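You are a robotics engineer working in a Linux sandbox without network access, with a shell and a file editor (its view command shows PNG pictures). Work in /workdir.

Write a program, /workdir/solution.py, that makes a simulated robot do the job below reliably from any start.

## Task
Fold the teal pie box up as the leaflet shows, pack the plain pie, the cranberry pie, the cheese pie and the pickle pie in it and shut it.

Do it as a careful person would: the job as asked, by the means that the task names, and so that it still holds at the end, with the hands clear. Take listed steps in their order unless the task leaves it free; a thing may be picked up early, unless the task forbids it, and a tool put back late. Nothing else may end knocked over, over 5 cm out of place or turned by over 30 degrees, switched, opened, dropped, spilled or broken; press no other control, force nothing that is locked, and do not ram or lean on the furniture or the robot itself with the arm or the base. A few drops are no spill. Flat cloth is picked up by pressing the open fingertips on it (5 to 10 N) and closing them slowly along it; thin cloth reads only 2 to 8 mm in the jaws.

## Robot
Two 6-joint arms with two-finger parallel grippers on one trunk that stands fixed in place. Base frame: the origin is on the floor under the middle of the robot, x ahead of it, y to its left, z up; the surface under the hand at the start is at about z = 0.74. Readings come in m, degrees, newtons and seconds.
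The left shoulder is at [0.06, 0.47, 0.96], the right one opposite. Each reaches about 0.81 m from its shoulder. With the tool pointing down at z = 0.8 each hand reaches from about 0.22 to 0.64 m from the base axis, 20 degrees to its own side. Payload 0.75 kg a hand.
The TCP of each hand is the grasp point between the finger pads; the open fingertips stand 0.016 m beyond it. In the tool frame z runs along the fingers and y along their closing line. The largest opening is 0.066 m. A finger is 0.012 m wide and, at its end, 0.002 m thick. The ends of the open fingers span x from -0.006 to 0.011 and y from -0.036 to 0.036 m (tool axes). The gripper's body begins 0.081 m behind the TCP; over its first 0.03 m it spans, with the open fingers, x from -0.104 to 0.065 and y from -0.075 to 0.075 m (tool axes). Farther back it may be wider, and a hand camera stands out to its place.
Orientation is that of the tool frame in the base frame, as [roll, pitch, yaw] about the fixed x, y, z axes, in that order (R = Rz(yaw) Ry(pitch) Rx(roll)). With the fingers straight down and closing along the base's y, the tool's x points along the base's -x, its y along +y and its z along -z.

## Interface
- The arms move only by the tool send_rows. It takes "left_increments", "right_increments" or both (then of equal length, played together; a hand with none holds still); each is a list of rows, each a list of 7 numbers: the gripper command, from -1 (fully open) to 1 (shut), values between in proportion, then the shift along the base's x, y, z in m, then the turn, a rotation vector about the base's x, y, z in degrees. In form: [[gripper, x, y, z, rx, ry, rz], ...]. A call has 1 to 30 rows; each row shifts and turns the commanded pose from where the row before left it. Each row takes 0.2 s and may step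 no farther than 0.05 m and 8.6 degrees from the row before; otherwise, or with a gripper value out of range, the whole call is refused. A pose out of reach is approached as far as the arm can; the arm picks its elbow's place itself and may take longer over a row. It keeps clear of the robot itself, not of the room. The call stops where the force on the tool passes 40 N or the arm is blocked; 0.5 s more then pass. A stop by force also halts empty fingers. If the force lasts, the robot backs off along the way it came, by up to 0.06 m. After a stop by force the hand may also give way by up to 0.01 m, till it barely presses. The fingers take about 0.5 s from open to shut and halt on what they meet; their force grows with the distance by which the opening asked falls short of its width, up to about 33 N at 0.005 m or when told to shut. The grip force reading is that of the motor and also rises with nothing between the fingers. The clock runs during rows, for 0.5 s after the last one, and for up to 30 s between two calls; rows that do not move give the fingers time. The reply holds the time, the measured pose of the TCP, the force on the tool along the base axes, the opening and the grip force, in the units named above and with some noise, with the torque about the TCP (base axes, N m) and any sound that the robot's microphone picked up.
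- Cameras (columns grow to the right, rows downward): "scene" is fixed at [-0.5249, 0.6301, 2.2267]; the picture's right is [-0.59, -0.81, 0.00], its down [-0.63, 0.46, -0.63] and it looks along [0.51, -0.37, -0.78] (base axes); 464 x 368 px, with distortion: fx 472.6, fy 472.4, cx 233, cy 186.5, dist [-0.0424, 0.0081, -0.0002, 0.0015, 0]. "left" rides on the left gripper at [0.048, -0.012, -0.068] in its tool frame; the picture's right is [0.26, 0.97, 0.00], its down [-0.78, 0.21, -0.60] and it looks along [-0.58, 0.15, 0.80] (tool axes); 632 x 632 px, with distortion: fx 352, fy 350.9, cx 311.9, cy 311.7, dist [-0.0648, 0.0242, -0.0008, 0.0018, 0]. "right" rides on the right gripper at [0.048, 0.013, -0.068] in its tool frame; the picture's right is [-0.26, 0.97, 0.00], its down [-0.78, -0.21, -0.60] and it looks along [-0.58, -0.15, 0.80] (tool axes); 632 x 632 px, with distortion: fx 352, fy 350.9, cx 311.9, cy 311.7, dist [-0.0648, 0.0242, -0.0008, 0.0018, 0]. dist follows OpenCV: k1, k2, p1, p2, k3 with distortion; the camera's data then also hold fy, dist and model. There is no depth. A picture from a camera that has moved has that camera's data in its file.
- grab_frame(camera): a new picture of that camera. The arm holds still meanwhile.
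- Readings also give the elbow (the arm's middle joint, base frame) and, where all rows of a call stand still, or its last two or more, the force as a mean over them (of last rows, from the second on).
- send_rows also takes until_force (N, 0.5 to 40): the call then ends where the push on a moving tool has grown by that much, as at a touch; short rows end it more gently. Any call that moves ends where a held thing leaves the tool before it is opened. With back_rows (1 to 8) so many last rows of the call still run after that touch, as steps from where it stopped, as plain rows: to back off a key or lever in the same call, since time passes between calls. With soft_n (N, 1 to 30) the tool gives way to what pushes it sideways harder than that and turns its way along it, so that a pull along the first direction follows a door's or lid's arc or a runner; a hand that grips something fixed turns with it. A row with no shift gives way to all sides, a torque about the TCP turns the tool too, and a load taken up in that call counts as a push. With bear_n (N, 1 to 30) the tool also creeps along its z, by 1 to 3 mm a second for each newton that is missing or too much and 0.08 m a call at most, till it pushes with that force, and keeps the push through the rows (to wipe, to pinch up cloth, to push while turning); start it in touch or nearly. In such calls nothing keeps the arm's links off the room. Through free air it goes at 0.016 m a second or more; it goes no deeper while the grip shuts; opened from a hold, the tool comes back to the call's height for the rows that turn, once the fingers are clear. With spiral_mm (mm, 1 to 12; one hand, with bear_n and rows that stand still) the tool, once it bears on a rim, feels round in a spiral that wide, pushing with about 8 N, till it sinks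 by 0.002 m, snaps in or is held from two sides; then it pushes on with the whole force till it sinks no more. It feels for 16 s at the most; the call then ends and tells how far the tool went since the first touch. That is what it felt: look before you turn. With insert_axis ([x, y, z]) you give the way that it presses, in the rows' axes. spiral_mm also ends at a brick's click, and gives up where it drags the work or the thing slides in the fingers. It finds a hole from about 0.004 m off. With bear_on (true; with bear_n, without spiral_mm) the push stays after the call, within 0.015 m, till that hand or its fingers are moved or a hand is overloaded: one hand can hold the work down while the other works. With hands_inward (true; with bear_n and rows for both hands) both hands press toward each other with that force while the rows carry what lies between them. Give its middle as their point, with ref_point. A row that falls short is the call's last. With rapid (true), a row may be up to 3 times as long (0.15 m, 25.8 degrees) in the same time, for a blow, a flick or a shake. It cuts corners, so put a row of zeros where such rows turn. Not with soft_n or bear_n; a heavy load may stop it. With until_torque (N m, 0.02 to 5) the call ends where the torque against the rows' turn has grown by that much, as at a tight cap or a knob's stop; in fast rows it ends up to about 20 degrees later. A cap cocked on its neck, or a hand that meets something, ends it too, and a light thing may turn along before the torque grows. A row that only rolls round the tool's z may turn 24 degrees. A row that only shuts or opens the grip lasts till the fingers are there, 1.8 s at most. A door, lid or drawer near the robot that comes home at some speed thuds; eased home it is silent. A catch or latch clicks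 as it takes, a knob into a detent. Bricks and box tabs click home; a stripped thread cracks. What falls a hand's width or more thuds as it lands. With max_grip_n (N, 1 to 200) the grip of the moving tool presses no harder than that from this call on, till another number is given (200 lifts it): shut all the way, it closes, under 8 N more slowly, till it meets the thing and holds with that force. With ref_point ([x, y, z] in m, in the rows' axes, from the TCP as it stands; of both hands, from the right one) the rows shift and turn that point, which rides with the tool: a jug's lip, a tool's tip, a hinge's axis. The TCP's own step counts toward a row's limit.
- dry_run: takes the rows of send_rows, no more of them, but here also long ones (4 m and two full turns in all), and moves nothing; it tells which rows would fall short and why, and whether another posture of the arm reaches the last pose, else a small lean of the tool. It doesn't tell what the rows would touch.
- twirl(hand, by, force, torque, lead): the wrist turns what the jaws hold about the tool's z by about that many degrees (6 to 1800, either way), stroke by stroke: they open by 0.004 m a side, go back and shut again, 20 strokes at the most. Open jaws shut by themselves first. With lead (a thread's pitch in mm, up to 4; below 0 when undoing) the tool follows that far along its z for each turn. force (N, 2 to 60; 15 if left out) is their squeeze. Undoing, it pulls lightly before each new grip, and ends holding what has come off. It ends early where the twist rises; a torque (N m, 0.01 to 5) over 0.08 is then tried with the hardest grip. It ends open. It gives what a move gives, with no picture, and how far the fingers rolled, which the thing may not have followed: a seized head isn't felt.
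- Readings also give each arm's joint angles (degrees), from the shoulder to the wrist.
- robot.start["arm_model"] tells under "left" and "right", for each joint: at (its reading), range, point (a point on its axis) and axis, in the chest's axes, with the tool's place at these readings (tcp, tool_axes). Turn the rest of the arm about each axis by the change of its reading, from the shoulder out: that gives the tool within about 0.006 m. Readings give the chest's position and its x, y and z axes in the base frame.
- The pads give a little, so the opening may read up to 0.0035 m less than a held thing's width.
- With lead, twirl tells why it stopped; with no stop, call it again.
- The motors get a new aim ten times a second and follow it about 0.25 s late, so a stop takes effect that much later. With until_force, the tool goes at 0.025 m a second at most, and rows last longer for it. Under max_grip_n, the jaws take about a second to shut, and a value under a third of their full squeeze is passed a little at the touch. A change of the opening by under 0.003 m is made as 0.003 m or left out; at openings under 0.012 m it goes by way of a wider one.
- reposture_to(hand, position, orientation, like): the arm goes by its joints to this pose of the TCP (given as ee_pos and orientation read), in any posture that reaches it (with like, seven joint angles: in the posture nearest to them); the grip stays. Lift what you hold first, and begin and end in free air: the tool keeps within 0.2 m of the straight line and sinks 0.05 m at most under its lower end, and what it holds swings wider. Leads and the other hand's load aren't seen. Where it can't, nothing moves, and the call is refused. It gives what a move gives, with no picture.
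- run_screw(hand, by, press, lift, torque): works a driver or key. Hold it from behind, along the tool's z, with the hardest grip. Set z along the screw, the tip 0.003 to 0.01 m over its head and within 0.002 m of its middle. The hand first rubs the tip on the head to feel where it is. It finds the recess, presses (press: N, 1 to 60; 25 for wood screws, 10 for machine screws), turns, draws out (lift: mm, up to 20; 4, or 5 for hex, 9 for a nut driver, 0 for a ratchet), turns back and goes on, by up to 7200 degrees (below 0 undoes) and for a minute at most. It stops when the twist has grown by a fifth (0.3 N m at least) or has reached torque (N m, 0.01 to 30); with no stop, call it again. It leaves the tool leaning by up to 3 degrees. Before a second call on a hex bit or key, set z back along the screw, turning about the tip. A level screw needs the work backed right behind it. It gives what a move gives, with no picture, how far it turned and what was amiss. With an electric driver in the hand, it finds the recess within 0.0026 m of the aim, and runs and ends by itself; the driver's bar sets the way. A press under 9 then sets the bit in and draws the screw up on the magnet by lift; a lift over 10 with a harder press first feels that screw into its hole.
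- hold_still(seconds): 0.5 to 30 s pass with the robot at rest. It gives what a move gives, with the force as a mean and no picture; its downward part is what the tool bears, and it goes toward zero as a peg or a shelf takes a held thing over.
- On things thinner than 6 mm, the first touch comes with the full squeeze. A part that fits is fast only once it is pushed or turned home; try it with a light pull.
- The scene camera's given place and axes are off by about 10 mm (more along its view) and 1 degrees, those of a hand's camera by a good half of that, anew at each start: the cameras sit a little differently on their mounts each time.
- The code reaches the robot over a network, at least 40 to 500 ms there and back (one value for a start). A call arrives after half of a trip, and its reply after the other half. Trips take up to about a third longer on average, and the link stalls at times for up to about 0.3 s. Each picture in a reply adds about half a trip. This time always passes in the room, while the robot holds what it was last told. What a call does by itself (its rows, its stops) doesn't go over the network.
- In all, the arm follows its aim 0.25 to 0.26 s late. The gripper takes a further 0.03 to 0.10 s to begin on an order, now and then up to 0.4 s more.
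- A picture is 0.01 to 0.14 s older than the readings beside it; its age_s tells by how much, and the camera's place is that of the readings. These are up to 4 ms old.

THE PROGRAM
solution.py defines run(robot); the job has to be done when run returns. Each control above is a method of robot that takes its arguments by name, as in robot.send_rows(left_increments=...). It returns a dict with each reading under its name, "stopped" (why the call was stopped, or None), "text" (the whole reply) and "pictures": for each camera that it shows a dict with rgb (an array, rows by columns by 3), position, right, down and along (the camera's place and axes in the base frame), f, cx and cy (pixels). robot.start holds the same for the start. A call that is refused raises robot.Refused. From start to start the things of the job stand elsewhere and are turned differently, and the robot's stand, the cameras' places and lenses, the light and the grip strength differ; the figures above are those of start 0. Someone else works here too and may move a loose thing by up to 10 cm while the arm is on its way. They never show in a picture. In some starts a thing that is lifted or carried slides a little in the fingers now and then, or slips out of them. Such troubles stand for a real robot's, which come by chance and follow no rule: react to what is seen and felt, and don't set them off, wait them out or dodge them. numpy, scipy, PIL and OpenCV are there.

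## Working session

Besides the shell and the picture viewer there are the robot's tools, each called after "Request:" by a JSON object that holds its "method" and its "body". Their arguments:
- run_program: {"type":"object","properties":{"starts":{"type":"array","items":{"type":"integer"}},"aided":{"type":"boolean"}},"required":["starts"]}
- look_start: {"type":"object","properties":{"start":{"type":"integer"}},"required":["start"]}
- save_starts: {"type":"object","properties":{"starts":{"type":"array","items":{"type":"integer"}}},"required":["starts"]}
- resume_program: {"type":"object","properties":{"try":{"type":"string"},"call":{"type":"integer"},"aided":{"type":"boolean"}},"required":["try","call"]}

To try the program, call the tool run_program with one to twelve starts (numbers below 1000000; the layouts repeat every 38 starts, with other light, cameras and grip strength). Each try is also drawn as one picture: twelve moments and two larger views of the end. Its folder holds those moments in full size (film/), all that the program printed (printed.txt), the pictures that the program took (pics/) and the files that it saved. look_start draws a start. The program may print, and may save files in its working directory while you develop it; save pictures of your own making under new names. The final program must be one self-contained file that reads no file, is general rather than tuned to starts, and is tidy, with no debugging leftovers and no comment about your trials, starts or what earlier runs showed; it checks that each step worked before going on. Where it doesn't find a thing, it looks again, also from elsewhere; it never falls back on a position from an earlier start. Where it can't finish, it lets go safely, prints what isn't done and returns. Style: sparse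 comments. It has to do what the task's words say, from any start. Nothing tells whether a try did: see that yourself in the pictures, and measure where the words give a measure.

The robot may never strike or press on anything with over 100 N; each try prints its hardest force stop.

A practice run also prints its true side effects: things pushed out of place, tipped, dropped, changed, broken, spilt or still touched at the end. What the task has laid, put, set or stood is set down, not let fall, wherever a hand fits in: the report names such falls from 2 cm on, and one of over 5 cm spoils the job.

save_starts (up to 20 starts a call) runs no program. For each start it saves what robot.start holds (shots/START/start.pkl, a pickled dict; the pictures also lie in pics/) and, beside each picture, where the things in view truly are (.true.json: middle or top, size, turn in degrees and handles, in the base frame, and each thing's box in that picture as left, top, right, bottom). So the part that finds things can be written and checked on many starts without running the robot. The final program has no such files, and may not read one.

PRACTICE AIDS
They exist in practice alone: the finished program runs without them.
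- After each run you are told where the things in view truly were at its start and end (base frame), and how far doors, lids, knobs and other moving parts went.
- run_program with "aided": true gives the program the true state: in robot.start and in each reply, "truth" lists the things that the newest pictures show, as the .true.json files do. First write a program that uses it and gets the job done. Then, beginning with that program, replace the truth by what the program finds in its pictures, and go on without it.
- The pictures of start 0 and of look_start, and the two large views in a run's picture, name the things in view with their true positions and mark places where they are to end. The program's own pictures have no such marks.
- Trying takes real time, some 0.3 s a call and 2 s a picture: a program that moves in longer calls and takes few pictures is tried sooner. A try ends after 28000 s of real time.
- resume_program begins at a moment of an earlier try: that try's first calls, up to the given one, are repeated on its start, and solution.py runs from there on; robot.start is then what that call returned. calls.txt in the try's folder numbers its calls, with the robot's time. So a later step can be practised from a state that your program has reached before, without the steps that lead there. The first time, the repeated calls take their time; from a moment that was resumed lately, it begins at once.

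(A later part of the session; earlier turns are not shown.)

```bash
cd /workdir && ls -la . src dev dev/exp && wc -l src/*.py
```

```text
.:
total 120
drwxr-xr-x  9 agent agent  4096 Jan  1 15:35 .
drwxr-xr-x 22 root  root   4096 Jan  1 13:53 ..
drwxr-xr-x  3 agent agent  4096 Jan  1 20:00 dev
drwxr-xr-x  2 agent agent  4096 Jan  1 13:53 pics
drwxr-xr-x 35 agent agent  4096 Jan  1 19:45 runs
drwxr-xr-x 40 agent agent  4096 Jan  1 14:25 shots
-rw-r--r--  1 agent agent 77635 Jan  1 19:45 solution.py
drwxr-xr-x  2 agent agent  4096 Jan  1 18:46 src
drwxr-xr-x  3 agent agent  4096 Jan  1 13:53 start0
drwxr-xr-x  2 agent agent  4096 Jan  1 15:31 view

dev:
total 1012
drwxr-xr-x 3 agent agent   4096 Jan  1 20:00 .
drwxr-xr-x 9 agent agent   4096 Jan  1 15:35 ..
-rw-r--r-- 1 agent agent    798 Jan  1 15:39 an1.py
-rw-r--r-- 1 agent agent    978 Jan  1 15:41 an2.py
-rw-r--r-- 1 agent agent   2170 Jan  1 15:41 an3.py
-rw-r--r-- 1 agent agent   1164 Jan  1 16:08 an4.py
-rw-r--r-- 1 agent agent   1329 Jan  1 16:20 an5.py
-rw-r--r-- 1 agent agent   1626 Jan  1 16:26 an6.py
-rw-r--r-- 1 agent agent    622 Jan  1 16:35 an7.py
-rw-r--r-- 1 agent agent    929 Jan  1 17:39 an8.py
-rw-r--r-- 1 agent agent    855 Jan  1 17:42 an9.py
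-rw-r--r-- 1 agent agent 717910 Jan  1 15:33 blank_avg.png
-rw-r--r-- 1 agent agent    775 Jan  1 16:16 build.py
-rw-r--r-- 1 agent agent   4909 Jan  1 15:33 calib_outline.py
-rw-r--r-- 1 agent agent   2732 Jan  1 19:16 devlog.py
drwxr-xr-x 2 agent agent   4096 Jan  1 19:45 exp
-rw-r--r-- 1 agent agent    595 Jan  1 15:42 fing.py
-rw-r--r-- 1 agent agent   2807 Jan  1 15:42 fing2.py
-rw-r--r-- 1 agent agent   1641 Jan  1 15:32 geom.py
-rw-r--r-- 1 agent agent   1160 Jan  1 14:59 gr.py
-rw-r--r-- 1 agent agent    272 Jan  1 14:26 leaf.py
-rw-r--r-- 1 agent agent   1072 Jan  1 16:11 leaflet.py
-rw-r--r-- 1 agent agent   3113 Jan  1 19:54 lib.py
-rw-r--r-- 1 agent agent    611 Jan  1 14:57 mont.py
-rw-r--r-- 1 agent agent    576 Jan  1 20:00 off.py
-rw-r--r-- 1 agent agent    832 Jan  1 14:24 overview.py
-rwxr-xr-x 1 agent agent    270 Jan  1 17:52 p.sh
-rw-r--r-- 1 agent agent 190719 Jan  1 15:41 pnp_6.pkl
-rw-r--r-- 1 agent agent   1050 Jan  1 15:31 rect0.py
-rw-r--r-- 1 agent agent    571 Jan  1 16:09 t_find.py
-rw-r--r-- 1 agent agent   1040 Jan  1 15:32 truepose.npy

dev/exp:
total 40
drwxr-xr-x 2 agent agent 4096 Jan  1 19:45 .
drwxr-xr-x 3 agent agent 4096 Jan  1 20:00 ..
-rw-r--r-- 1 agent agent 1944 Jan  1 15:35 calib.py
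-rw-r--r-- 1 agent agent  222 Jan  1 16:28 e1.py
-rw-r--r-- 1 agent agent 2572 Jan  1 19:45 e2.py
-rw-r--r-- 1 agent agent  868 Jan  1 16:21 e3.py
-rw-r--r-- 1 agent agent  762 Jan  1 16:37 e4.py
-rw-r--r-- 1 agent agent 1500 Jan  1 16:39 e5.py
-rw-r--r-- 1 agent agent 1116 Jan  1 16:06 fric.py
-rw-r--r-- 1 agent agent 1803 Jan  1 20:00 util.py

src:
total 92
drwxr-xr-x 2 agent agent  4096 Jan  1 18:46 .
drwxr-xr-x 9 agent agent  4096 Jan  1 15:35 ..
-rw-r--r-- 1 agent agent  4258 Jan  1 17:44 10_geometry.py
-rw-r--r-- 1 agent agent  5062 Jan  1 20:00 20_carton.py
-rw-r--r-- 1 agent agent  8228 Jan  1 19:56 30_vision.py
-rw-r--r-- 1 agent agent  5298 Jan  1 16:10 35_find.py
-rw-r--r-- 1 agent agent  4491 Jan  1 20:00 38_room.py
-rw-r--r-- 1 agent agent 10787 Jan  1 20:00 40_rig.py
-rw-r--r-- 1 agent agent  6742 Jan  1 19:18 50_survey.py
-rw-r--r-- 1 agent agent 11368 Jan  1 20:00 60_stroke.py
-rw-r--r-- 1 agent agent  7917 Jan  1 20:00 70_fold.py
  144 src/10_geometry.py
  116 src/20_carton.py
  148 src/30_vision.py
  106 src/35_find.py
   96 src/38_room.py
  228 src/40_rig.py
  132 src/50_survey.py
  207 src/60_stroke.py
  152 src/70_fold.py
 1329 total
```

```bash
cd /workdir && cat src/00*.py src/10_geometry.py src/20_carton.py src/38_room.py 2>/dev/null
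```

```text
"""Folds the teal pie box, packs the four pies and shuts the lid.

Lengths are in mm and angles in degrees unless a name says otherwise. Poses are 4x4 matrices.
The box frame has its origin on the table under the middle of the floor panel and y towards the lid.
"""
from collections import namedtuple

import cv2
import numpy as np
from scipy.ndimage import map_coordinates
from scipy.spatial.transform import Rotation

TABLE = 740.0
HANDS = ("left", "right")
X, Y, Z = np.eye(3)


class Trouble(Exception):
    """A step did not work and could not be mended."""


def vec(*a):
    return np.array(a, float)


def unit(v):
    v = np.asarray(v, float)
    return v / (np.linalg.norm(v, axis=-1, keepdims=True) + 1e-12)


def sin(a):
    return np.sin(np.radians(a))


def cos(a):
    return np.cos(np.radians(a))


def atan(y, x):
    return np.degrees(np.arctan2(y, x))


def wrap(a):
    return (a + 180.0) % 360.0 - 180.0


def rot(v):
    return cv2.Rodrigues(np.radians(np.asarray(v, float)))[0]


def rotvec(R):
    return Rotation.from_matrix(R[:3, :3]).as_rotvec(degrees=True)


def pose(p=(0, 0, 0), R=np.eye(3)):
    T = np.eye(4)
    T[:3, :3], T[:3, 3] = R, p
    return T


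def inv(T):
    return pose(-T[:3, :3].T @ T[:3, 3], T[:3, :3].T)


def apply(T, p):
    return np.asarray(p, float) @ T[:3, :3].T + T[:3, 3]


def about(point, v):
    R = rot(v)
    return pose(point - R @ point, R)


def nudge(d):
    return pose(d[:3], rot(d[3:]))


def blend(A, B, t):
    return pose(A[:3, 3] * (1 - t) + B[:3, 3] * t, rot(rotvec(B[:3, :3] @ A[:3, :3].T) * t) @ A[:3, :3])


def aim(along, x_hint):
    """The tool orientation whose fingers point along a direction, with its x as near as can be to x_hint."""
    z = unit(along)
    y = unit(np.cross(z, x_hint))
    return np.stack([np.cross(y, z), y, z], 1)


def slant(heading, tilt):
    return vec(sin(tilt) * cos(heading), sin(tilt) * sin(heading), -cos(tilt))


# ---------------------------------------------------------------- arm kinematics

SHOULDER = {"left": vec(60, 470, 960), "right": vec(60, -470, 960)}
JOINT_SIGN = {"left": vec(-1, 1, 1, -1, 1, -1), "right": np.ones(6)}
JOINT_LOW, JOINT_HIGH = vec(-175, -104, 2, -175, -105, -175), vec(175, 70, 178, 175, 126, 175)
JOINT_AXES = (Z, Y, Y, Z, Y, Z)
LINKS = (vec(0, 0, 0), vec(0, 0, 0), vec(59.55, 0, 300), vec(0, 0, 200), vec(0, 0, 100), vec(0, 0, 104.7))
FLANGE_TO_TCP = 95.0
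UPPER_ARM, FOREARM, WRIST_TO_TCP = float(np.hypot(59.55, 300)), 300.0, 199.7


def chain(hand, q):
    """The frames of the six joints and of the TCP."""
    T, frames = pose(SHOULDER[hand]), []
    for link, axis, angle in zip(LINKS, JOINT_AXES, q):
        T = T @ pose(link, rot(axis * angle))
        frames.append(T)
    return frames + [T @ pose(Z * FLANGE_TO_TCP)]


def forward(hand, q):
    return chain(hand, q)[-1]


def jacobian(hand, q):
    """TCP shift (mm) and turn (rad) for each joint's turn (rad)."""
    frames = chain(hand, q)
    axes = np.array([T[:3, :3] @ a for T, a in zip(frames, JOINT_AXES)])
    arms = frames[-1][:3, 3] - np.array([T[:3, 3] for T in frames[:6]])
    return np.vstack([np.cross(axes, arms).T, axes.T])


def inverse(hand, T, near=None):
    """Joint angles for a TCP pose, limits not applied; with near, the wrist posture closest to it."""
    w = T[:3, 3] - WRIST_TO_TCP * T[:3, 2] - SHOULDER[hand]
    d = min(np.linalg.norm(w), UPPER_ARM + FOREARM - 1e-6)
    bend = np.degrees(np.arccos(np.clip((d * d - UPPER_ARM ** 2 - FOREARM ** 2) / (2 * UPPER_ARM * FOREARM), -1, 1)))
    offset = atan(59.55, 300)
    q1 = atan(w[1], w[0])
    q2 = atan(np.hypot(w[0], w[1]), w[2]) - atan(FOREARM * sin(bend), UPPER_ARM + FOREARM * cos(bend)) - offset
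    q3 = bend + offset
    W = (rot(Z * q1) @ rot(Y * (q2 + q3))).T @ T[:3, :3]
    q = vec(q1, q2, q3, atan(W[1, 2], W[0, 2]), atan(np.hypot(W[0, 2], W[1, 2]), W[2, 2]), atan(W[2, 1], -W[2, 0]))
    if near is None:
        return q
    options = [near + wrap(o - near) for o in (q, q * [1, 1, 1, 1, -1, 1] + [0, 0, 0, 180, 0, 180])]
    return min(options, key=lambda o: np.abs(o - near).sum())


def joint_margin(q):
    """Degrees left before a joint limit or the stretched elbow."""
    return min((q - JOINT_LOW).min(), (JOINT_HIGH - q).min(), q[2] - 24.0)
# ---------------------------------------------------------------- the carton

CARD = 2.7


def _mirrored(half):
    return half + [(-x, y) for x, y in reversed(half)]


# name: parent, a point on the crease, the axis that folds it up, outline in the flat blank
PANELS = {
    "floor": (None, (0, 0), Z, _mirrored([(86.5, -91.5), (86.5, 91.5)])),
    "front": ("floor", (0, -91.6), -X, _mirrored([(88.3, -136.7), (88.3, -100), (86.5, -91.5)])),
    "ridge": ("front", (0, -136.7), -X, _mirrored([(84.1, -143.5), (84.4, -136.7)])),
    "inner": ("ridge", (0, -143.5), -X, _mirrored([(81.6, -185.3), (84.1, -143.5)])),
    "back": ("floor", (0, 91.5), X, _mirrored([(86.5, 91.5), (86.5, 136.4)])),
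    "lid": ("back", (0, 136.4), X, _mirrored([(82.1, 136.4), (82.1, 309.6)])),
    "flap": ("lid", (0, 309.6), X, _mirrored([(77, 309.6), (65, 346.2)])),
}
SIGN = {1: "+", -1: "-"}
for _s, _n in SIGN.items():
    for _name, _parent, _pivot, _axis, _outline in (
        ("side", "floor", (86.5, 0), -_s * Y, [(86.5, -88.3), (131.85, -88.3), (131.85, 88.3), (86.5, 88.3)]),
        ("fear", "side" + _n, (110, -88.3), -X, [(90.5, -145.6), (120, -145.6), (130.1, -126), (130.1, -88.3), (90.5, -88.3)]),
        ("bear", "side" + _n, (110, 88.3), X, [(90.2, 88.3), (129.8, 88.3), (129.8, 121.5), (120, 141.8), (90.2, 141.8)]),
        ("wing", "lid", (82.1, 223), -_s * Y,
         [(82.1, 143.5), (89, 145.3), (96, 149.6), (105, 159), (118.7, 183), (118.7, 290), (82.1, 303)]),
        ("tab", "inner", (48, -185.3), Z, [(31.5, -188.3), (64, -188.3), (65.5, -185.3), (30, -185.3)]),
    ):
        PANELS[_name + _n] = (_parent, (_s * _pivot[0], _pivot[1]), _axis, [(_s * x, y) for x, y in _outline][::_s])
NAMES = list(PANELS)
CREASES = [n for n in NAMES if n != "floor" and not n.startswith("tab")]
OUTLINES = [np.array(PANELS[n][3], float) for n in NAMES]


def _moves(crease, name):
    return name is not None and (name == crease or _moves(crease, PANELS[name][0]))


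MOVED_BY = np.array([[_moves(c, n) for c in CREASES] for n in NAMES])


def _edge_samples(step=3.5):
    points, normals, owner = [], [], []
    for i, outline in enumerate(OUTLINES):
        for a, b in zip(outline, np.roll(outline, -1, 0)):
            length = np.linalg.norm(b - a)
            for t in np.linspace(2, length - 2, max(int(length / step), 1)) if length > 6 else ():
                points.append([*(a + (b - a) * t / length), 0])
                normals.append(vec(b[1] - a[1], a[0] - b[0], 0) / length)
                owner.append(i)
    return np.array(points), np.array(normals), np.array(owner)


EDGE_POINTS, EDGE_NORMALS, EDGE_OWNER = _edge_samples()
EDGE_LINES = [np.c_[n := unit((np.roll(o, -1, 0) - o)[:, ::-1] * [1, -1]), -(n * o).sum(1)] for o in OUTLINES]
EDGE_CUT = ~np.any([((EDGE_POINTS + EDGE_NORMALS)[:, :2] @ k[:, :2].T + k[:, 2] < 0).all(1) for k in EDGE_LINES], 0)


class Carton:
    """Where the box lies and how far each crease is folded."""

    def __init__(self, x, y, yaw, angles=None):
        self.T = pose((x, y, TABLE), rot(Z * yaw))
        self.angles = dict.fromkeys(CREASES, 0.0) | (angles or {})
        self.shape = None

    def bent(self, angles=None):
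        twin = Carton(0, 0, 0, self.angles | (angles or {}))
        twin.T = self.T.copy()
        return twin

    def moved(self, T):
        twin = self.bent()
        twin.T = T
        return twin

    @property
    def yaw(self):
        return atan(self.T[1, 0], self.T[0, 0])

    def at(self, *p):
        return apply(self.T, vec(*p))

    def way(self, *v):
        return self.T[:3, :3] @ vec(*v)

    def frames(self):
        """For each panel, the map from the flat blank's mid-plane to the room."""
        if self.shape is None:
            self.shape = {}
            for name, (parent, pivot, axis, _) in PANELS.items():
                self.shape[name] = pose(Z * CARD / 2) if parent is None else \
                    self.shape[parent] @ about(vec(*pivot, 0), axis * self.angles.get(name, 0.0))
        return {name: self.T @ T for name, T in self.shape.items()}

    def lying(self):
        """The panels that lie on the table."""
        return [name for (name, T), outline in zip(self.frames().items(), OUTLINES)
                if (outline @ T[2, :2] + T[2, 3]).max() < TABLE + 9]

    def point(self, name, x, y, z=0.0):
        return apply(self.frames()[name], vec(x, y, z))


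def first_hit(frames, origin, rays, grow=0.0):
    """How far along each ray the nearest panel lies (inf for none), and which one it is."""
    best, which = np.full(len(rays), np.inf), np.full(len(rays), -1)
    for i, (T, lines) in enumerate(zip(frames, EDGE_LINES)):
        o, d = (origin - T[:3, 3]) @ T[:3, :3], rays @ T[:3, :3]
        for face in (CARD / 2, -CARD / 2):
            t = (face - o[2]) / np.where(np.abs(d[:, 2]) < 1e-9, 1e-9, d[:, 2])
            inside = ((o[:2] + d[:, :2] * t[:, None]) @ lines[:, :2].T + lines[:, 2] < grow).all(1)
            hit = inside & (t > 0) & (t < best)
            best[hit], which[hit] = t[hit], i
    return best, which
# ---------------------------------------------------------------- keeping clear

def chains(hand, Q):
    """The frames of the joints and of the TCP for many sets of joint angles at once."""
    Q = np.atleast_2d(Q)
    T, frames = np.tile(pose(SHOULDER[hand]), (len(Q), 1, 1)), []
    for j, (link, axis) in enumerate(zip(LINKS, JOINT_AXES)):
        a, b = (0, 1) if axis[2] else (2, 0)
        step = np.tile(pose(link), (len(Q), 1, 1))
        step[:, a, a] = step[:, b, b] = cos(Q[:, j])
        step[:, b, a], step[:, a, b] = sin(Q[:, j]), -sin(Q[:, j])
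        T = T @ step
        frames.append(T)
    return np.stack(frames + [T @ pose(Z * FLANGE_TO_TCP)], 1)


def inverses(hand, T):
    """Joint angles for many TCP poses at once."""
    w = T[..., :3, 3] - WRIST_TO_TCP * T[..., :3, 2] - SHOULDER[hand]
    bend = np.degrees(np.arccos(np.clip(((w * w).sum(-1) - UPPER_ARM ** 2 - FOREARM ** 2) / (2 * UPPER_ARM * FOREARM), -1, 1)))
    q1, q3 = atan(w[..., 1], w[..., 0]), bend + atan(59.55, 300)
    q2 = atan(np.hypot(w[..., 0], w[..., 1]), w[..., 2]) - atan(FOREARM * sin(bend), UPPER_ARM + FOREARM * cos(bend)) - atan(59.55, 300)
    forearm = Rotation.from_euler("ZY", np.stack([q1, q2 + q3], -1).reshape(-1, 2), degrees=True).as_matrix()
    W = forearm.reshape(*q1.shape, 3, 3).swapaxes(-1, -2) @ T[..., :3, :3]
    return np.stack([q1, q2, q3, atan(W[..., 1, 2], W[..., 0, 2]), atan(np.hypot(W[..., 0, 2], W[..., 1, 2]), W[..., 2, 2]),
                     atan(W[..., 2, 1], -W[..., 2, 0])], -1)


def poses(p, R):
    T = np.zeros((*np.broadcast_shapes(p.shape[:-1], R.shape[:-2]), 4, 4))
    T[..., :3, :3], T[..., :3, 3], T[..., 3, 3] = R, p, 1
    return T


def ease(Q):
    """Degrees left before a joint limit, the stretched elbow or the straight wrist."""
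    return np.minimum(Q - vec(-175, -104, 24, -110, 15, -170), vec(175, 70, 178, 110, 126, 170) - Q).min(-1)


def finger_hull(depths):
    return np.array([(x, y, TIP_Z - d) for d in depths for x in (-1.7 - 0.362 * d, 7.9 + 0.206 * d)
                     for y in (0, TIP_THICK + 0.425 * min(d, 63))])


HULL, FINE_HULL = finger_hull((0, 5, 11, 17, 24, 32, 41, 51, 63, 78)), finger_hull(np.arange(0, 60, 0.7))


def finger_points(opening, fingers=(-1, 1), hull=HULL):
    """Points on the fingers' edges, in the tool frame."""
    return np.vstack([(hull + Y * opening / 2) * [1, s, 1] for s in fingers])


# frame, centre and radius of the balls that stand for the arm
BALLS = [(1, (0, 0, z), 42) for z in (0, 75, 150, 225, 300)] + [(2, (0, 0, z), 38) for z in (0, 55, 110, 165, 220, 260, 300)] + [
    (6, (0, 0, -165), 36), (6, (0, 0, -128), 38), (6, (-80, 0, -108), 26), (6, (-48, 0, -122), 24), (6, (44, 0, -98), 23),
    (6, (48, 0, -74), 12)] + [(6, (0, y, -101), 21) for y in (-57, -29, 0, 29, 57)] + [
    (6, (x, y, -86), 5) for x in (-14, 14) for y in (-73, 73)] + [
    (6, (x, y, -88), 5) for x in (-99, -65, 62) for y in (-18, 18)]
BALL_FRAME, BALL_CENTRE, BALL_RADIUS = (np.array(c) for c in zip(*BALLS))
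ON_HAND = BALL_FRAME == 6
COARSE = np.r_[3:len(BALLS), len(BALLS) + np.flatnonzero(np.tile(np.isin(TIP_Z - HULL[:, 2], (0, 24, 51, 78)), 2))]


def body(hand, Q, opening):
    """Centres and radii of the balls and finger points for each set of true joint angles."""
    tips = finger_points(opening)
    F = chains(hand, Q)[:, np.r_[BALL_FRAME, [6] * len(tips)]]
    return np.einsum("nkij,kj->nki", F[..., :3, :3], np.vstack([BALL_CENTRE, tips])) + F[..., :3, 3], \
        np.r_[BALL_RADIUS, np.zeros(len(tips))]


def block(T, low, high):
    """An obstacle: a box between two corners in the frame T."""
    low, high = vec(*low), vec(*high)
    return inv(T @ pose((low + high) / 2)), (high - low) / 2


def panel_blocks(carton, skip=()):
    return [block(T, (*outline.min(0), -CARD / 2), (*outline.max(0), CARD / 2))
            for (name, T), outline in zip(carton.frames().items(), OUTLINES) if name not in skip and name[:3] != "tab"]


def gap_to_blocks(P, radius, blocks):
    gap = np.full(P.shape[:-1], np.inf)
    for T, half in blocks:
        d = np.abs(apply(T, P)) - half
        gap = np.minimum(gap, np.linalg.norm(np.maximum(d, 0), axis=-1) + np.minimum(d.max(-1), 0))
    return gap - radius


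def gap_between(P, radius, others, other_radius):
    d2 = (P * P).sum(-1)[..., None] + (others * others).sum(-1) - 2 * P @ others.T
    return (np.sqrt(np.maximum(d2, 0)) - other_radius).min(-1) - radius


PLATFORM = block(np.eye(4), (-400, -700, 0), (177, 700, 840))
```

```bash
cd /workdir && cat src/40_rig.py src/50_survey.py
```

```text
# ---------------------------------------------------------------- the arms

FRICTION, LOAD_FRICTION = vec(0.15, 0.21, 0.26, 0.2, 0.17, 0.18), vec(0, 0.08, 0.065, 0, 0, 0)
SAG = vec(0, 0.146, 0.143, 0.6, 0.4, 0)
STIFFNESS = vec(1.05, 6.0, 4.5, 0.8, 1.4, 0.4)  # N m a degree
NO_FORCE = np.zeros(3)
ROUND = np.array([(cos(a), sin(a), 0) for a in range(0, 360, 30)])
MASSES = ((1, vec(20, 0, 200), 0.8), (2, vec(0, 0, 120), 0.4), (3, vec(0, 0, 60), 0.4), (4, vec(0, 0, 50), 0.2),
          (5, vec(-10, 0, -10), 0.6))
ARM_SD = np.r_[1.0, 1.0, 1.0, 2.5, 2.5, 2.5, 0.12, 0.2, 0.4, 0.4]


def gravity_torque(hand, q):
    """What the arm's weight puts on joints 2 to 5, in N m."""
    frames = chain(hand, q)
    torque = np.zeros(6)
    for link, centre, mass in MASSES:
        p = apply(frames[link], centre)
        for j in range(1, link + 1):
            r, axis = p - frames[j][:3, 3], frames[j][:3, :3] @ JOINT_AXES[j]
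            torque[j] += mass * 9.81e-3 * (r[0] * axis[1] - r[1] * axis[0])
    return torque[1:5]


def lead(hand, q, lean):
    """How far the command has to be ahead of the joints, given the way (-1 to 1) each one last moved."""
    load = np.r_[0, gravity_torque(hand, q), 0]
    return lean * (FRICTION + LOAD_FRICTION * np.abs(load)) - SAG * load


def joint_error(errors, torque):
    return errors[:6] + np.r_[0, errors[6:] * torque, 0]


def strain_of(hand, q, point, push):
    """How far the joints yield when a point of the tool gives a push."""
    lever = forward(hand, q)[:3, :3] @ point
    return jacobian(hand, q).T @ np.r_[push, np.cross(lever, push)] / 1000 / STIFFNESS


def fingertip(opening, finger=0):
    """The end of a finger's pad (finger 1 or -1) or the point midway between the two (0), in the tool frame."""
    return vec(TIP_X, finger * opening / 2, TIP_Z)


class Arm:
    """One arm: its readings, its command and what is known of its errors. Poses are true ones unless called read."""

    def __init__(self, hand, reply):
        self.hand = hand
        self.errors, self.mount, self.finger = np.zeros(10), NOMINAL_MOUNT[hand], 0
        self.update(reply)
        self.aimed, self.lean, self.strain, self.grip, self.push = self.joints, np.zeros(6), np.zeros(6), MAX_OPEN, NO_FORCE
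        self.command = self.joints + 0.75 * lead(hand, self.joints, 0)

    def update(self, reply):
        h = self.hand
        self.read = pose(np.asarray(reply[h + "_ee_pos"]) * 1000,
                         Rotation.from_euler("xyz", reply[h + "_orientation"], degrees=True).as_matrix())
        self.joints = inverse(h, self.read, np.delete(reply[h + "_joint angles"], 2) * JOINT_SIGN[h])
        self.opening = reply[h + "_grip_width"] * 1000
        self.force = np.asarray(reply[h + "_force"], float)

    def error_at(self, q):
        return joint_error(self.errors, gravity_torque(self.hand, q))

    def pose_at(self, q):
        return forward(self.hand, q + self.error_at(q))

    def joints_for(self, T, near=None):
        q = inverse(self.hand, T, near)
        return q - self.error_at(q)

    @property
    def T(self):
        return self.pose_at(self.joints)

    @property
    def goal(self):
        return self.pose_at(self.aimed)

    def tip(self, finger=0):
        return apply(self.T, fingertip(self.opening, finger))

    @property
    def lag(self):
        """How far the working fingertip is short of where it was sent."""
        return apply(self.goal - self.T, fingertip(self.grip, self.finger))

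    def cover(self, view, own):
        """Marks what this arm hides in a picture."""
        for finger in (-1, 1):
            view.hide(apply(self.T, finger_points(self.opening, (finger,))), 5 if own else 9)
        if not own:
            centres, radii = body(self.hand, self.joints + self.error_at(self.joints), self.opening)
            for centre, radius in zip(centres[0, :len(BALLS)], radii):
                view.hide(centre + (radius + 4) * ROUND @ view.T[:3, :3].T, 3)

    def give(self, way):
        """How many mm the fingertip yields in a direction for each newton along it."""
        strain = strain_of(self.hand, self.joints, fingertip(self.grip, self.finger), way)
        return 1000 * np.radians(strain @ (strain * STIFFNESS))

    def row(self, q, grip, push):
        """The next row towards joint angles q, leading each joint by its friction, its sag and the push it is to give."""
        strain = strain_of(self.hand, q, fingertip(grip, self.finger), push)
        self.lean = np.clip(self.lean + (q - self.aimed + 0.25 * (strain - self.strain)) / 0.06, -1, 1)
        A = forward(self.hand, self.command)
        self.aimed, self.grip, self.push, self.strain = q, grip, push, strain
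        self.command = q + lead(self.hand, q, self.lean) + strain
        B = forward(self.hand, self.command)
        return [float(v) for v in (np.clip(1 - 2 * grip / MAX_OPEN, -1, 1), *(B[:3, 3] - A[:3, 3]) / 1000,
                                   *rotvec(B[:3, :3] @ A[:3, :3].T))]

    def recount(self):
        """In free air: takes what is believed of the command from where the joints came to rest."""
        self.aimed, self.strain = self.joints, np.zeros(6)
        self.command = self.joints + lead(self.hand, self.joints, self.lean)


class Rig:
    """Both arms and the cameras."""

    def __init__(self, robot):
        self.robot = robot
        self.arms = {h: Arm(h, robot.start) for h in HANDS}
        self.heard = ""

    def __getitem__(self, hand):
        return self.arms[hand]

    def take(self, reply):
        for arm in self.arms.values():
            arm.update(reply)
        self.heard += " ".join(line for line in reply["text"].splitlines() if "sound" in line or "heard" in line)
        if reply["stopped"]:
            for arm in self.arms.values():
                arm.command, arm.aimed, arm.lean = arm.joints + lead(arm.hand, arm.joints, 0), arm.joints, np.zeros(6)
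            raise Trouble(f"the move was stopped: {reply['stopped']}")

    def play(self, tracks, **options):
        """Plays lists of (joint angles, opening, push), one item a row, on one or both arms."""
        for hand, arm in self.arms.items():
            if hand not in tracks and arm.lean.any() and not arm.push.any():
                arm.lean = np.zeros(6)
                tracks = tracks | {hand: [(arm.aimed, arm.grip, NO_FORCE)]}
        count = max(map(len, tracks.values()))
        tracks = {h: t + t[-1:] * (count - len(t)) for h, t in tracks.items()}
        for first in range(0, count, 30):
            rows = {h + "_increments": [self[h].row(*item) for item in t[first:first + 30]] for h, t in tracks.items()}
            self.take(self.robot.send_rows(**rows, **options))

    def track(self, hand, stops, grip=None, step=6.0, turn=3.0, start=None):
        """Rows along straight lines through the stops, each a pose or a pose and a push (N)."""
        arm = self[hand]
        grip = arm.grip if grip is None else grip
        q, _, F = start or (arm.aimed, grip, arm.push)
        A, track = arm.pose_at(q) @ pose(Z * TIP_Z), []
        for stop in stops:
            B, G = stop if isinstance(stop, tuple) else (stop, NO_FORCE)
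            B = B @ pose(Z * TIP_Z)
            count = int(np.ceil(max(np.linalg.norm((B - A)[:3, 3]) / step, np.linalg.norm(rotvec(B @ inv(A))) / turn,
                                    np.linalg.norm(G - F) / 5, 1e-3)))
            for t in np.arange(1, count + 1) / count:
                q = arm.joints_for(blend(A, B, t) @ pose(-Z * TIP_Z), q)
                track.append((q, grip, F + (G - F) * t))
            A, F = B, G
        return track

    def swing(self, hand, stations, grip=None, step=4.0):
        """Rows along straight lines in joint space."""
        arm = self[hand]
        grip = arm.grip if grip is None else grip
        a, track = arm.aimed, []
        for b in stations:
            far = np.linalg.norm(forward(hand, b)[:3, 3] - forward(hand, a)[:3, 3])
            turn = np.linalg.norm(rotvec(forward(hand, b) @ inv(forward(hand, a))))
            count = int(np.ceil(max(np.abs((b - a) * [1.3, 1.3, 1, 0.7, 0.8, 0.7]).max(), far / 7, turn * 0.7, 1e-3) / step))
            track += [(a + (b - a) * k / count, grip, NO_FORCE) for k in range(1, count + 1)]
            a = b
        before = track[-2][0] if len(track) > 1 else arm.aimed
        return track[:-1] + [(before + (a - before) * t, grip, NO_FORCE) for t in (0.6, 0.9, 1)]

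    def move(self, hand, poses, grip=None, step=6.0, turn=3.0, **options):
        self.play({hand: self.track(hand, poses, grip, step, turn)}, **options)

    def grip(self, hand, opening, rows=2, **options):
        self.play({hand: [(self[hand].aimed, opening, self[hand].push)] * rows}, **options)

    def look(self, camera):
        view = View(self.robot.grab_frame(camera=camera)["pictures"][camera])
        if camera in HANDS:
            view.T = self[camera].T @ self[camera].mount
        for arm in self.arms.values():
            arm.cover(view, arm.hand == camera)
        return view


def solve_arms(sightings, mounts, carton):
    """Joint errors, camera mounts and the blank's place that best explain the sightings (hand, joints, pose, covariance)."""
    floor = np.diag(vec(0.4, 0.4, 0.4, 0.07, 0.07, 0.07) ** 2)
    torques = [gravity_torque(h, q) for h, q, _, _ in sightings]
    roots = [np.linalg.cholesky(np.linalg.inv(cov + floor)).T for _, _, _, cov in sightings]

    def parts(x):
        arms = {h: (x[16 * i:16 * i + 10], x[16 * i + 10:16 * i + 16]) for i, h in enumerate(HANDS)}
        return arms, pose(carton.T[:3, 3] + [x[32], x[33], 0], rot(Z * x[34]) @ carton.T[:3, :3])

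    def misses(x):
        arms, B = parts(x)
        out = []
        for (h, q, relative, _), torque, root in zip(sightings, torques, roots):
            seen, told = B @ relative, forward(h, q + joint_error(arms[h][0], torque)) @ mounted(h, arms[h][1])
            out.append(root @ np.r_[seen[:3, 3] - told[:3, 3], rotvec(seen[:3, :3] @ told[:3, :3].T)])
        priors = [np.r_[arms[h][0] / ARM_SD, np.linalg.cholesky(mounts[h][1]).T @ (arms[h][1] - mounts[h][0])] for h in HANDS]
        return np.concatenate(out + priors + [x[32:] / 100])

    x = np.r_[np.zeros(10), mounts["left"][0], np.zeros(10), mounts["right"][0], 0, 0, 0]
    n = 6 * len(sightings)
    for attempt in range(6):
        r = misses(x)
        J = np.stack([(misses(x + 1e-3 * e) - r) / 1e-3 for e in np.eye(len(x))], 1)
        w = np.ones(len(r))
        if attempt > 1:
            w[:n] = np.repeat(1 / (1 + (r[:n].reshape(-1, 6) ** 2).sum(1) / 30), 6)
        x -= np.linalg.solve(J.T @ (J * w[:, None]), J.T @ (w * r))
    arms, B = parts(x)
    return arms, Carton(B[0, 3], B[1, 3], atan(B[1, 0], B[0, 0])), np.linalg.norm(misses(x)[:n].reshape(-1, 6), axis=1)
# ---------------------------------------------------------------- getting about

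PARK = vec(0, -25, 108, 0, 80, 0)


class Cell(Rig):
    """The arms and what they know of the room."""

    def __init__(self, robot):
        super().__init__(robot)
        self.random = np.random.default_rng(0)
        self.box, self.fixtures = None, [PLATFORM]

    def other(self, hand):
        return HANDS[hand == "left"]

    def clearance(self, hand, Q, opening=None, blocks=None, partner=None, table=True):
        """For each set of joint readings, the least gap to the room, the carton and the other arm."""
        arm, mate = self[hand], self[self.other(hand)]
        Q = np.atleast_2d(Q)
        P, radius = body(hand, Q + arm.error_at(Q[len(Q) // 2]), arm.grip if opening is None else opening)
        blocks = self.fixtures + panel_blocks(self.box) if blocks is None else blocks
        q = mate.aimed if partner is None else partner
        others, other_radius = body(mate.hand, q + mate.error_at(q), mate.grip)
        gap = np.minimum(gap_to_blocks(P[:, 2:], radius[2:], blocks), P[:, 2:, 2] - radius[2:] - table * TABLE).min(1)
        return np.minimum(gap, gap_between(P, radius, others[0], other_radius).min(1) - 15)

    def route(self, hand, goal, margin=25.0):
        """Stations in joint space that lead to the goal in free air."""
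        start = self[hand].aimed
        ends = self.clearance(hand, [start, goal])
        tcp = chains(hand, [start, goal])[:, 6, :3, 3]

        def free(a, b):
            Q = np.linspace(a, b, int(np.abs(b - a).max() / 1.5) + 3)
            away = np.linalg.norm(chains(hand, Q)[:, 6, None, :3, 3] - tcp, axis=-1)
            need = np.minimum(margin, (ends - 2 + 0.15 * away).min(1))
            return all((self.clearance(hand, Q[k::3]) >= need[k::3]).all() for k in range(3))

        if free(start, goal):
            return [goal]
        arm = self[hand]
        trees = [[(start, [start])], [(goal, [goal])]]
        for attempt in range(400):
            grown, rest = trees[attempt % 2], trees[1 - attempt % 2]
            q, path = grown[self.random.integers(len(grown))]
            lift = self.random.normal([0, 0, 50], [20, 20, 30] if attempt < 40 else 50)
            if attempt < 12 or self.random.random() < 0.6:
                new = arm.joints_for(pose(lift) @ arm.pose_at(q) @ pose(-Z * self.random.uniform(0, 60)), q)
            else:
                new = q + (PARK - q) * self.random.random(6) * 0.6
            if joint_margin(new) < min(1, joint_margin(q)) or not free(q, new):
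                continue
            grown.append((new, path + [new]))
            for q, tail in sorted(rest, key=lambda node: np.abs(node[0] - new).max())[:2]:
                if free(new, q):
                    path = (path + [new] + tail[::-1])[::-1 if attempt % 2 else 1]
                    stations, i = [], 0
                    while i < len(path) - 1:
                        i = next((j for j in range(len(path) - 1, i + 1, -1) if free(path[i], path[j])), i + 1)
                        stations.append(path[i])
                    return stations
        raise Trouble(f"no free way for the {hand} arm")

    def go(self, hand, goal, grip=None, margin=25.0):
        arm = self[hand]
        self.play({hand: self.swing(hand, self.route(hand, goal, margin), grip)})
        for _ in range(3):
            if np.linalg.norm(arm.lag) < 2.5:
                break
            arm.recount()
            self.play({hand: self.swing(hand, [goal])})

    def park(self, hand):
        self.go(hand, PARK)

    def viewpoints(self, hand, count):
        """Joint angles from which the hand's camera sees the blank, chosen to tell the most about the arm's errors."""
        arm, options = self[hand], []
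        outward = atan(*(self.box.T[:3, 3] - SHOULDER[hand])[1::-1])
        for _ in range(4000):
            spin = self.random.uniform(-180, 180)
            R = aim(slant(outward + self.random.normal(0, 70), self.random.uniform(0, 55)), vec(cos(spin), sin(spin), 0))
            sight = R @ unit(vec(-0.3, 0, 0.95))
            target = self.box.at(self.random.uniform(-50, 50), self.random.uniform(-90, 130), 0)
            T = pose(target - sight * self.random.uniform(190, 330) - R @ arm.mount[:3, 3], R)
            q = inverse(hand, T)
            if sight[2] < -0.6 and joint_margin(q) > 8 and abs(q[5]) < 140 and abs(q[3]) < 80 and q[4] > 20:
                options.append(q)
            if len(options) >= 150:
                break
        options = np.array(options).reshape(-1, 6)
        options = list(options[self.clearance(hand, options, partner=PARK) > 55])
        effects = []
        for q in options:
            J = np.radians(jacobian(hand, q)) / vec(1, 1, 1, 0.004, 0.004, 0.004)[:, None]
            effects.append(np.c_[J, J[:, 1:5] * gravity_torque(hand, q)])
        cov, chosen = np.diag(ARM_SD ** 2), []
        for _ in range(count):
            gains = [cov @ E.T @ np.linalg.solve(E @ cov @ E.T + np.eye(6), E @ cov) for E in effects]
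            spread = sum(E[:3].T @ E[:3] for E in effects)
            best = int(np.argmax([np.trace(G @ spread) * all(q is not p for p in chosen) for G, q in zip(gains, options)]))
            cov = cov - gains[best]
            chosen.append(options[best])
        tour = [arm.aimed]
        while chosen:
            tour.append(chosen.pop(int(np.argmin([np.abs(q - tour[-1]).max() for q in chosen]))))
        return tour[1:]

    def survey(self):
        """Finds the blank and, from pictures of it, the errors of both arms."""
        first = {name: View(picture) for name, picture in self.robot.start["pictures"].items()}
        guess = blank_guesses(sum(table_map(v) for v in first.values()), np.arange(-180, 180, 4.0), 1)[0]
        self.box = Carton(*guess[1:])
        self.fixtures = [PLATFORM, block(np.eye(4), (500, -700, 0), (900, 700, 1000))]
        sightings, mounts = [], {}
        for hand in HANDS:
            views = [first[hand]]
            for q in self.viewpoints(hand, 6):
                self.go(hand, q, margin=45)
                views.append(self.look(hand))
                seen = sight_blank(views[-1], self.box.yaw + np.arange(-12, 13, 4.0))
                if seen:
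                    relative, carton, info = seen
                    sightings.append((hand, self[hand].joints, relative, info["cov"][-6:, -6:]))
            mounts[hand] = fit_mount(hand, views)
            self.go(hand, PARK, margin=45)
        arms, self.box, misses = solve_arms(sightings, mounts, self.box)
        for hand, (errors, mount) in arms.items():
            self[hand].errors, self[hand].mount = errors, mounted(hand, mount)
        self.fixtures = [PLATFORM]
        return misses
```

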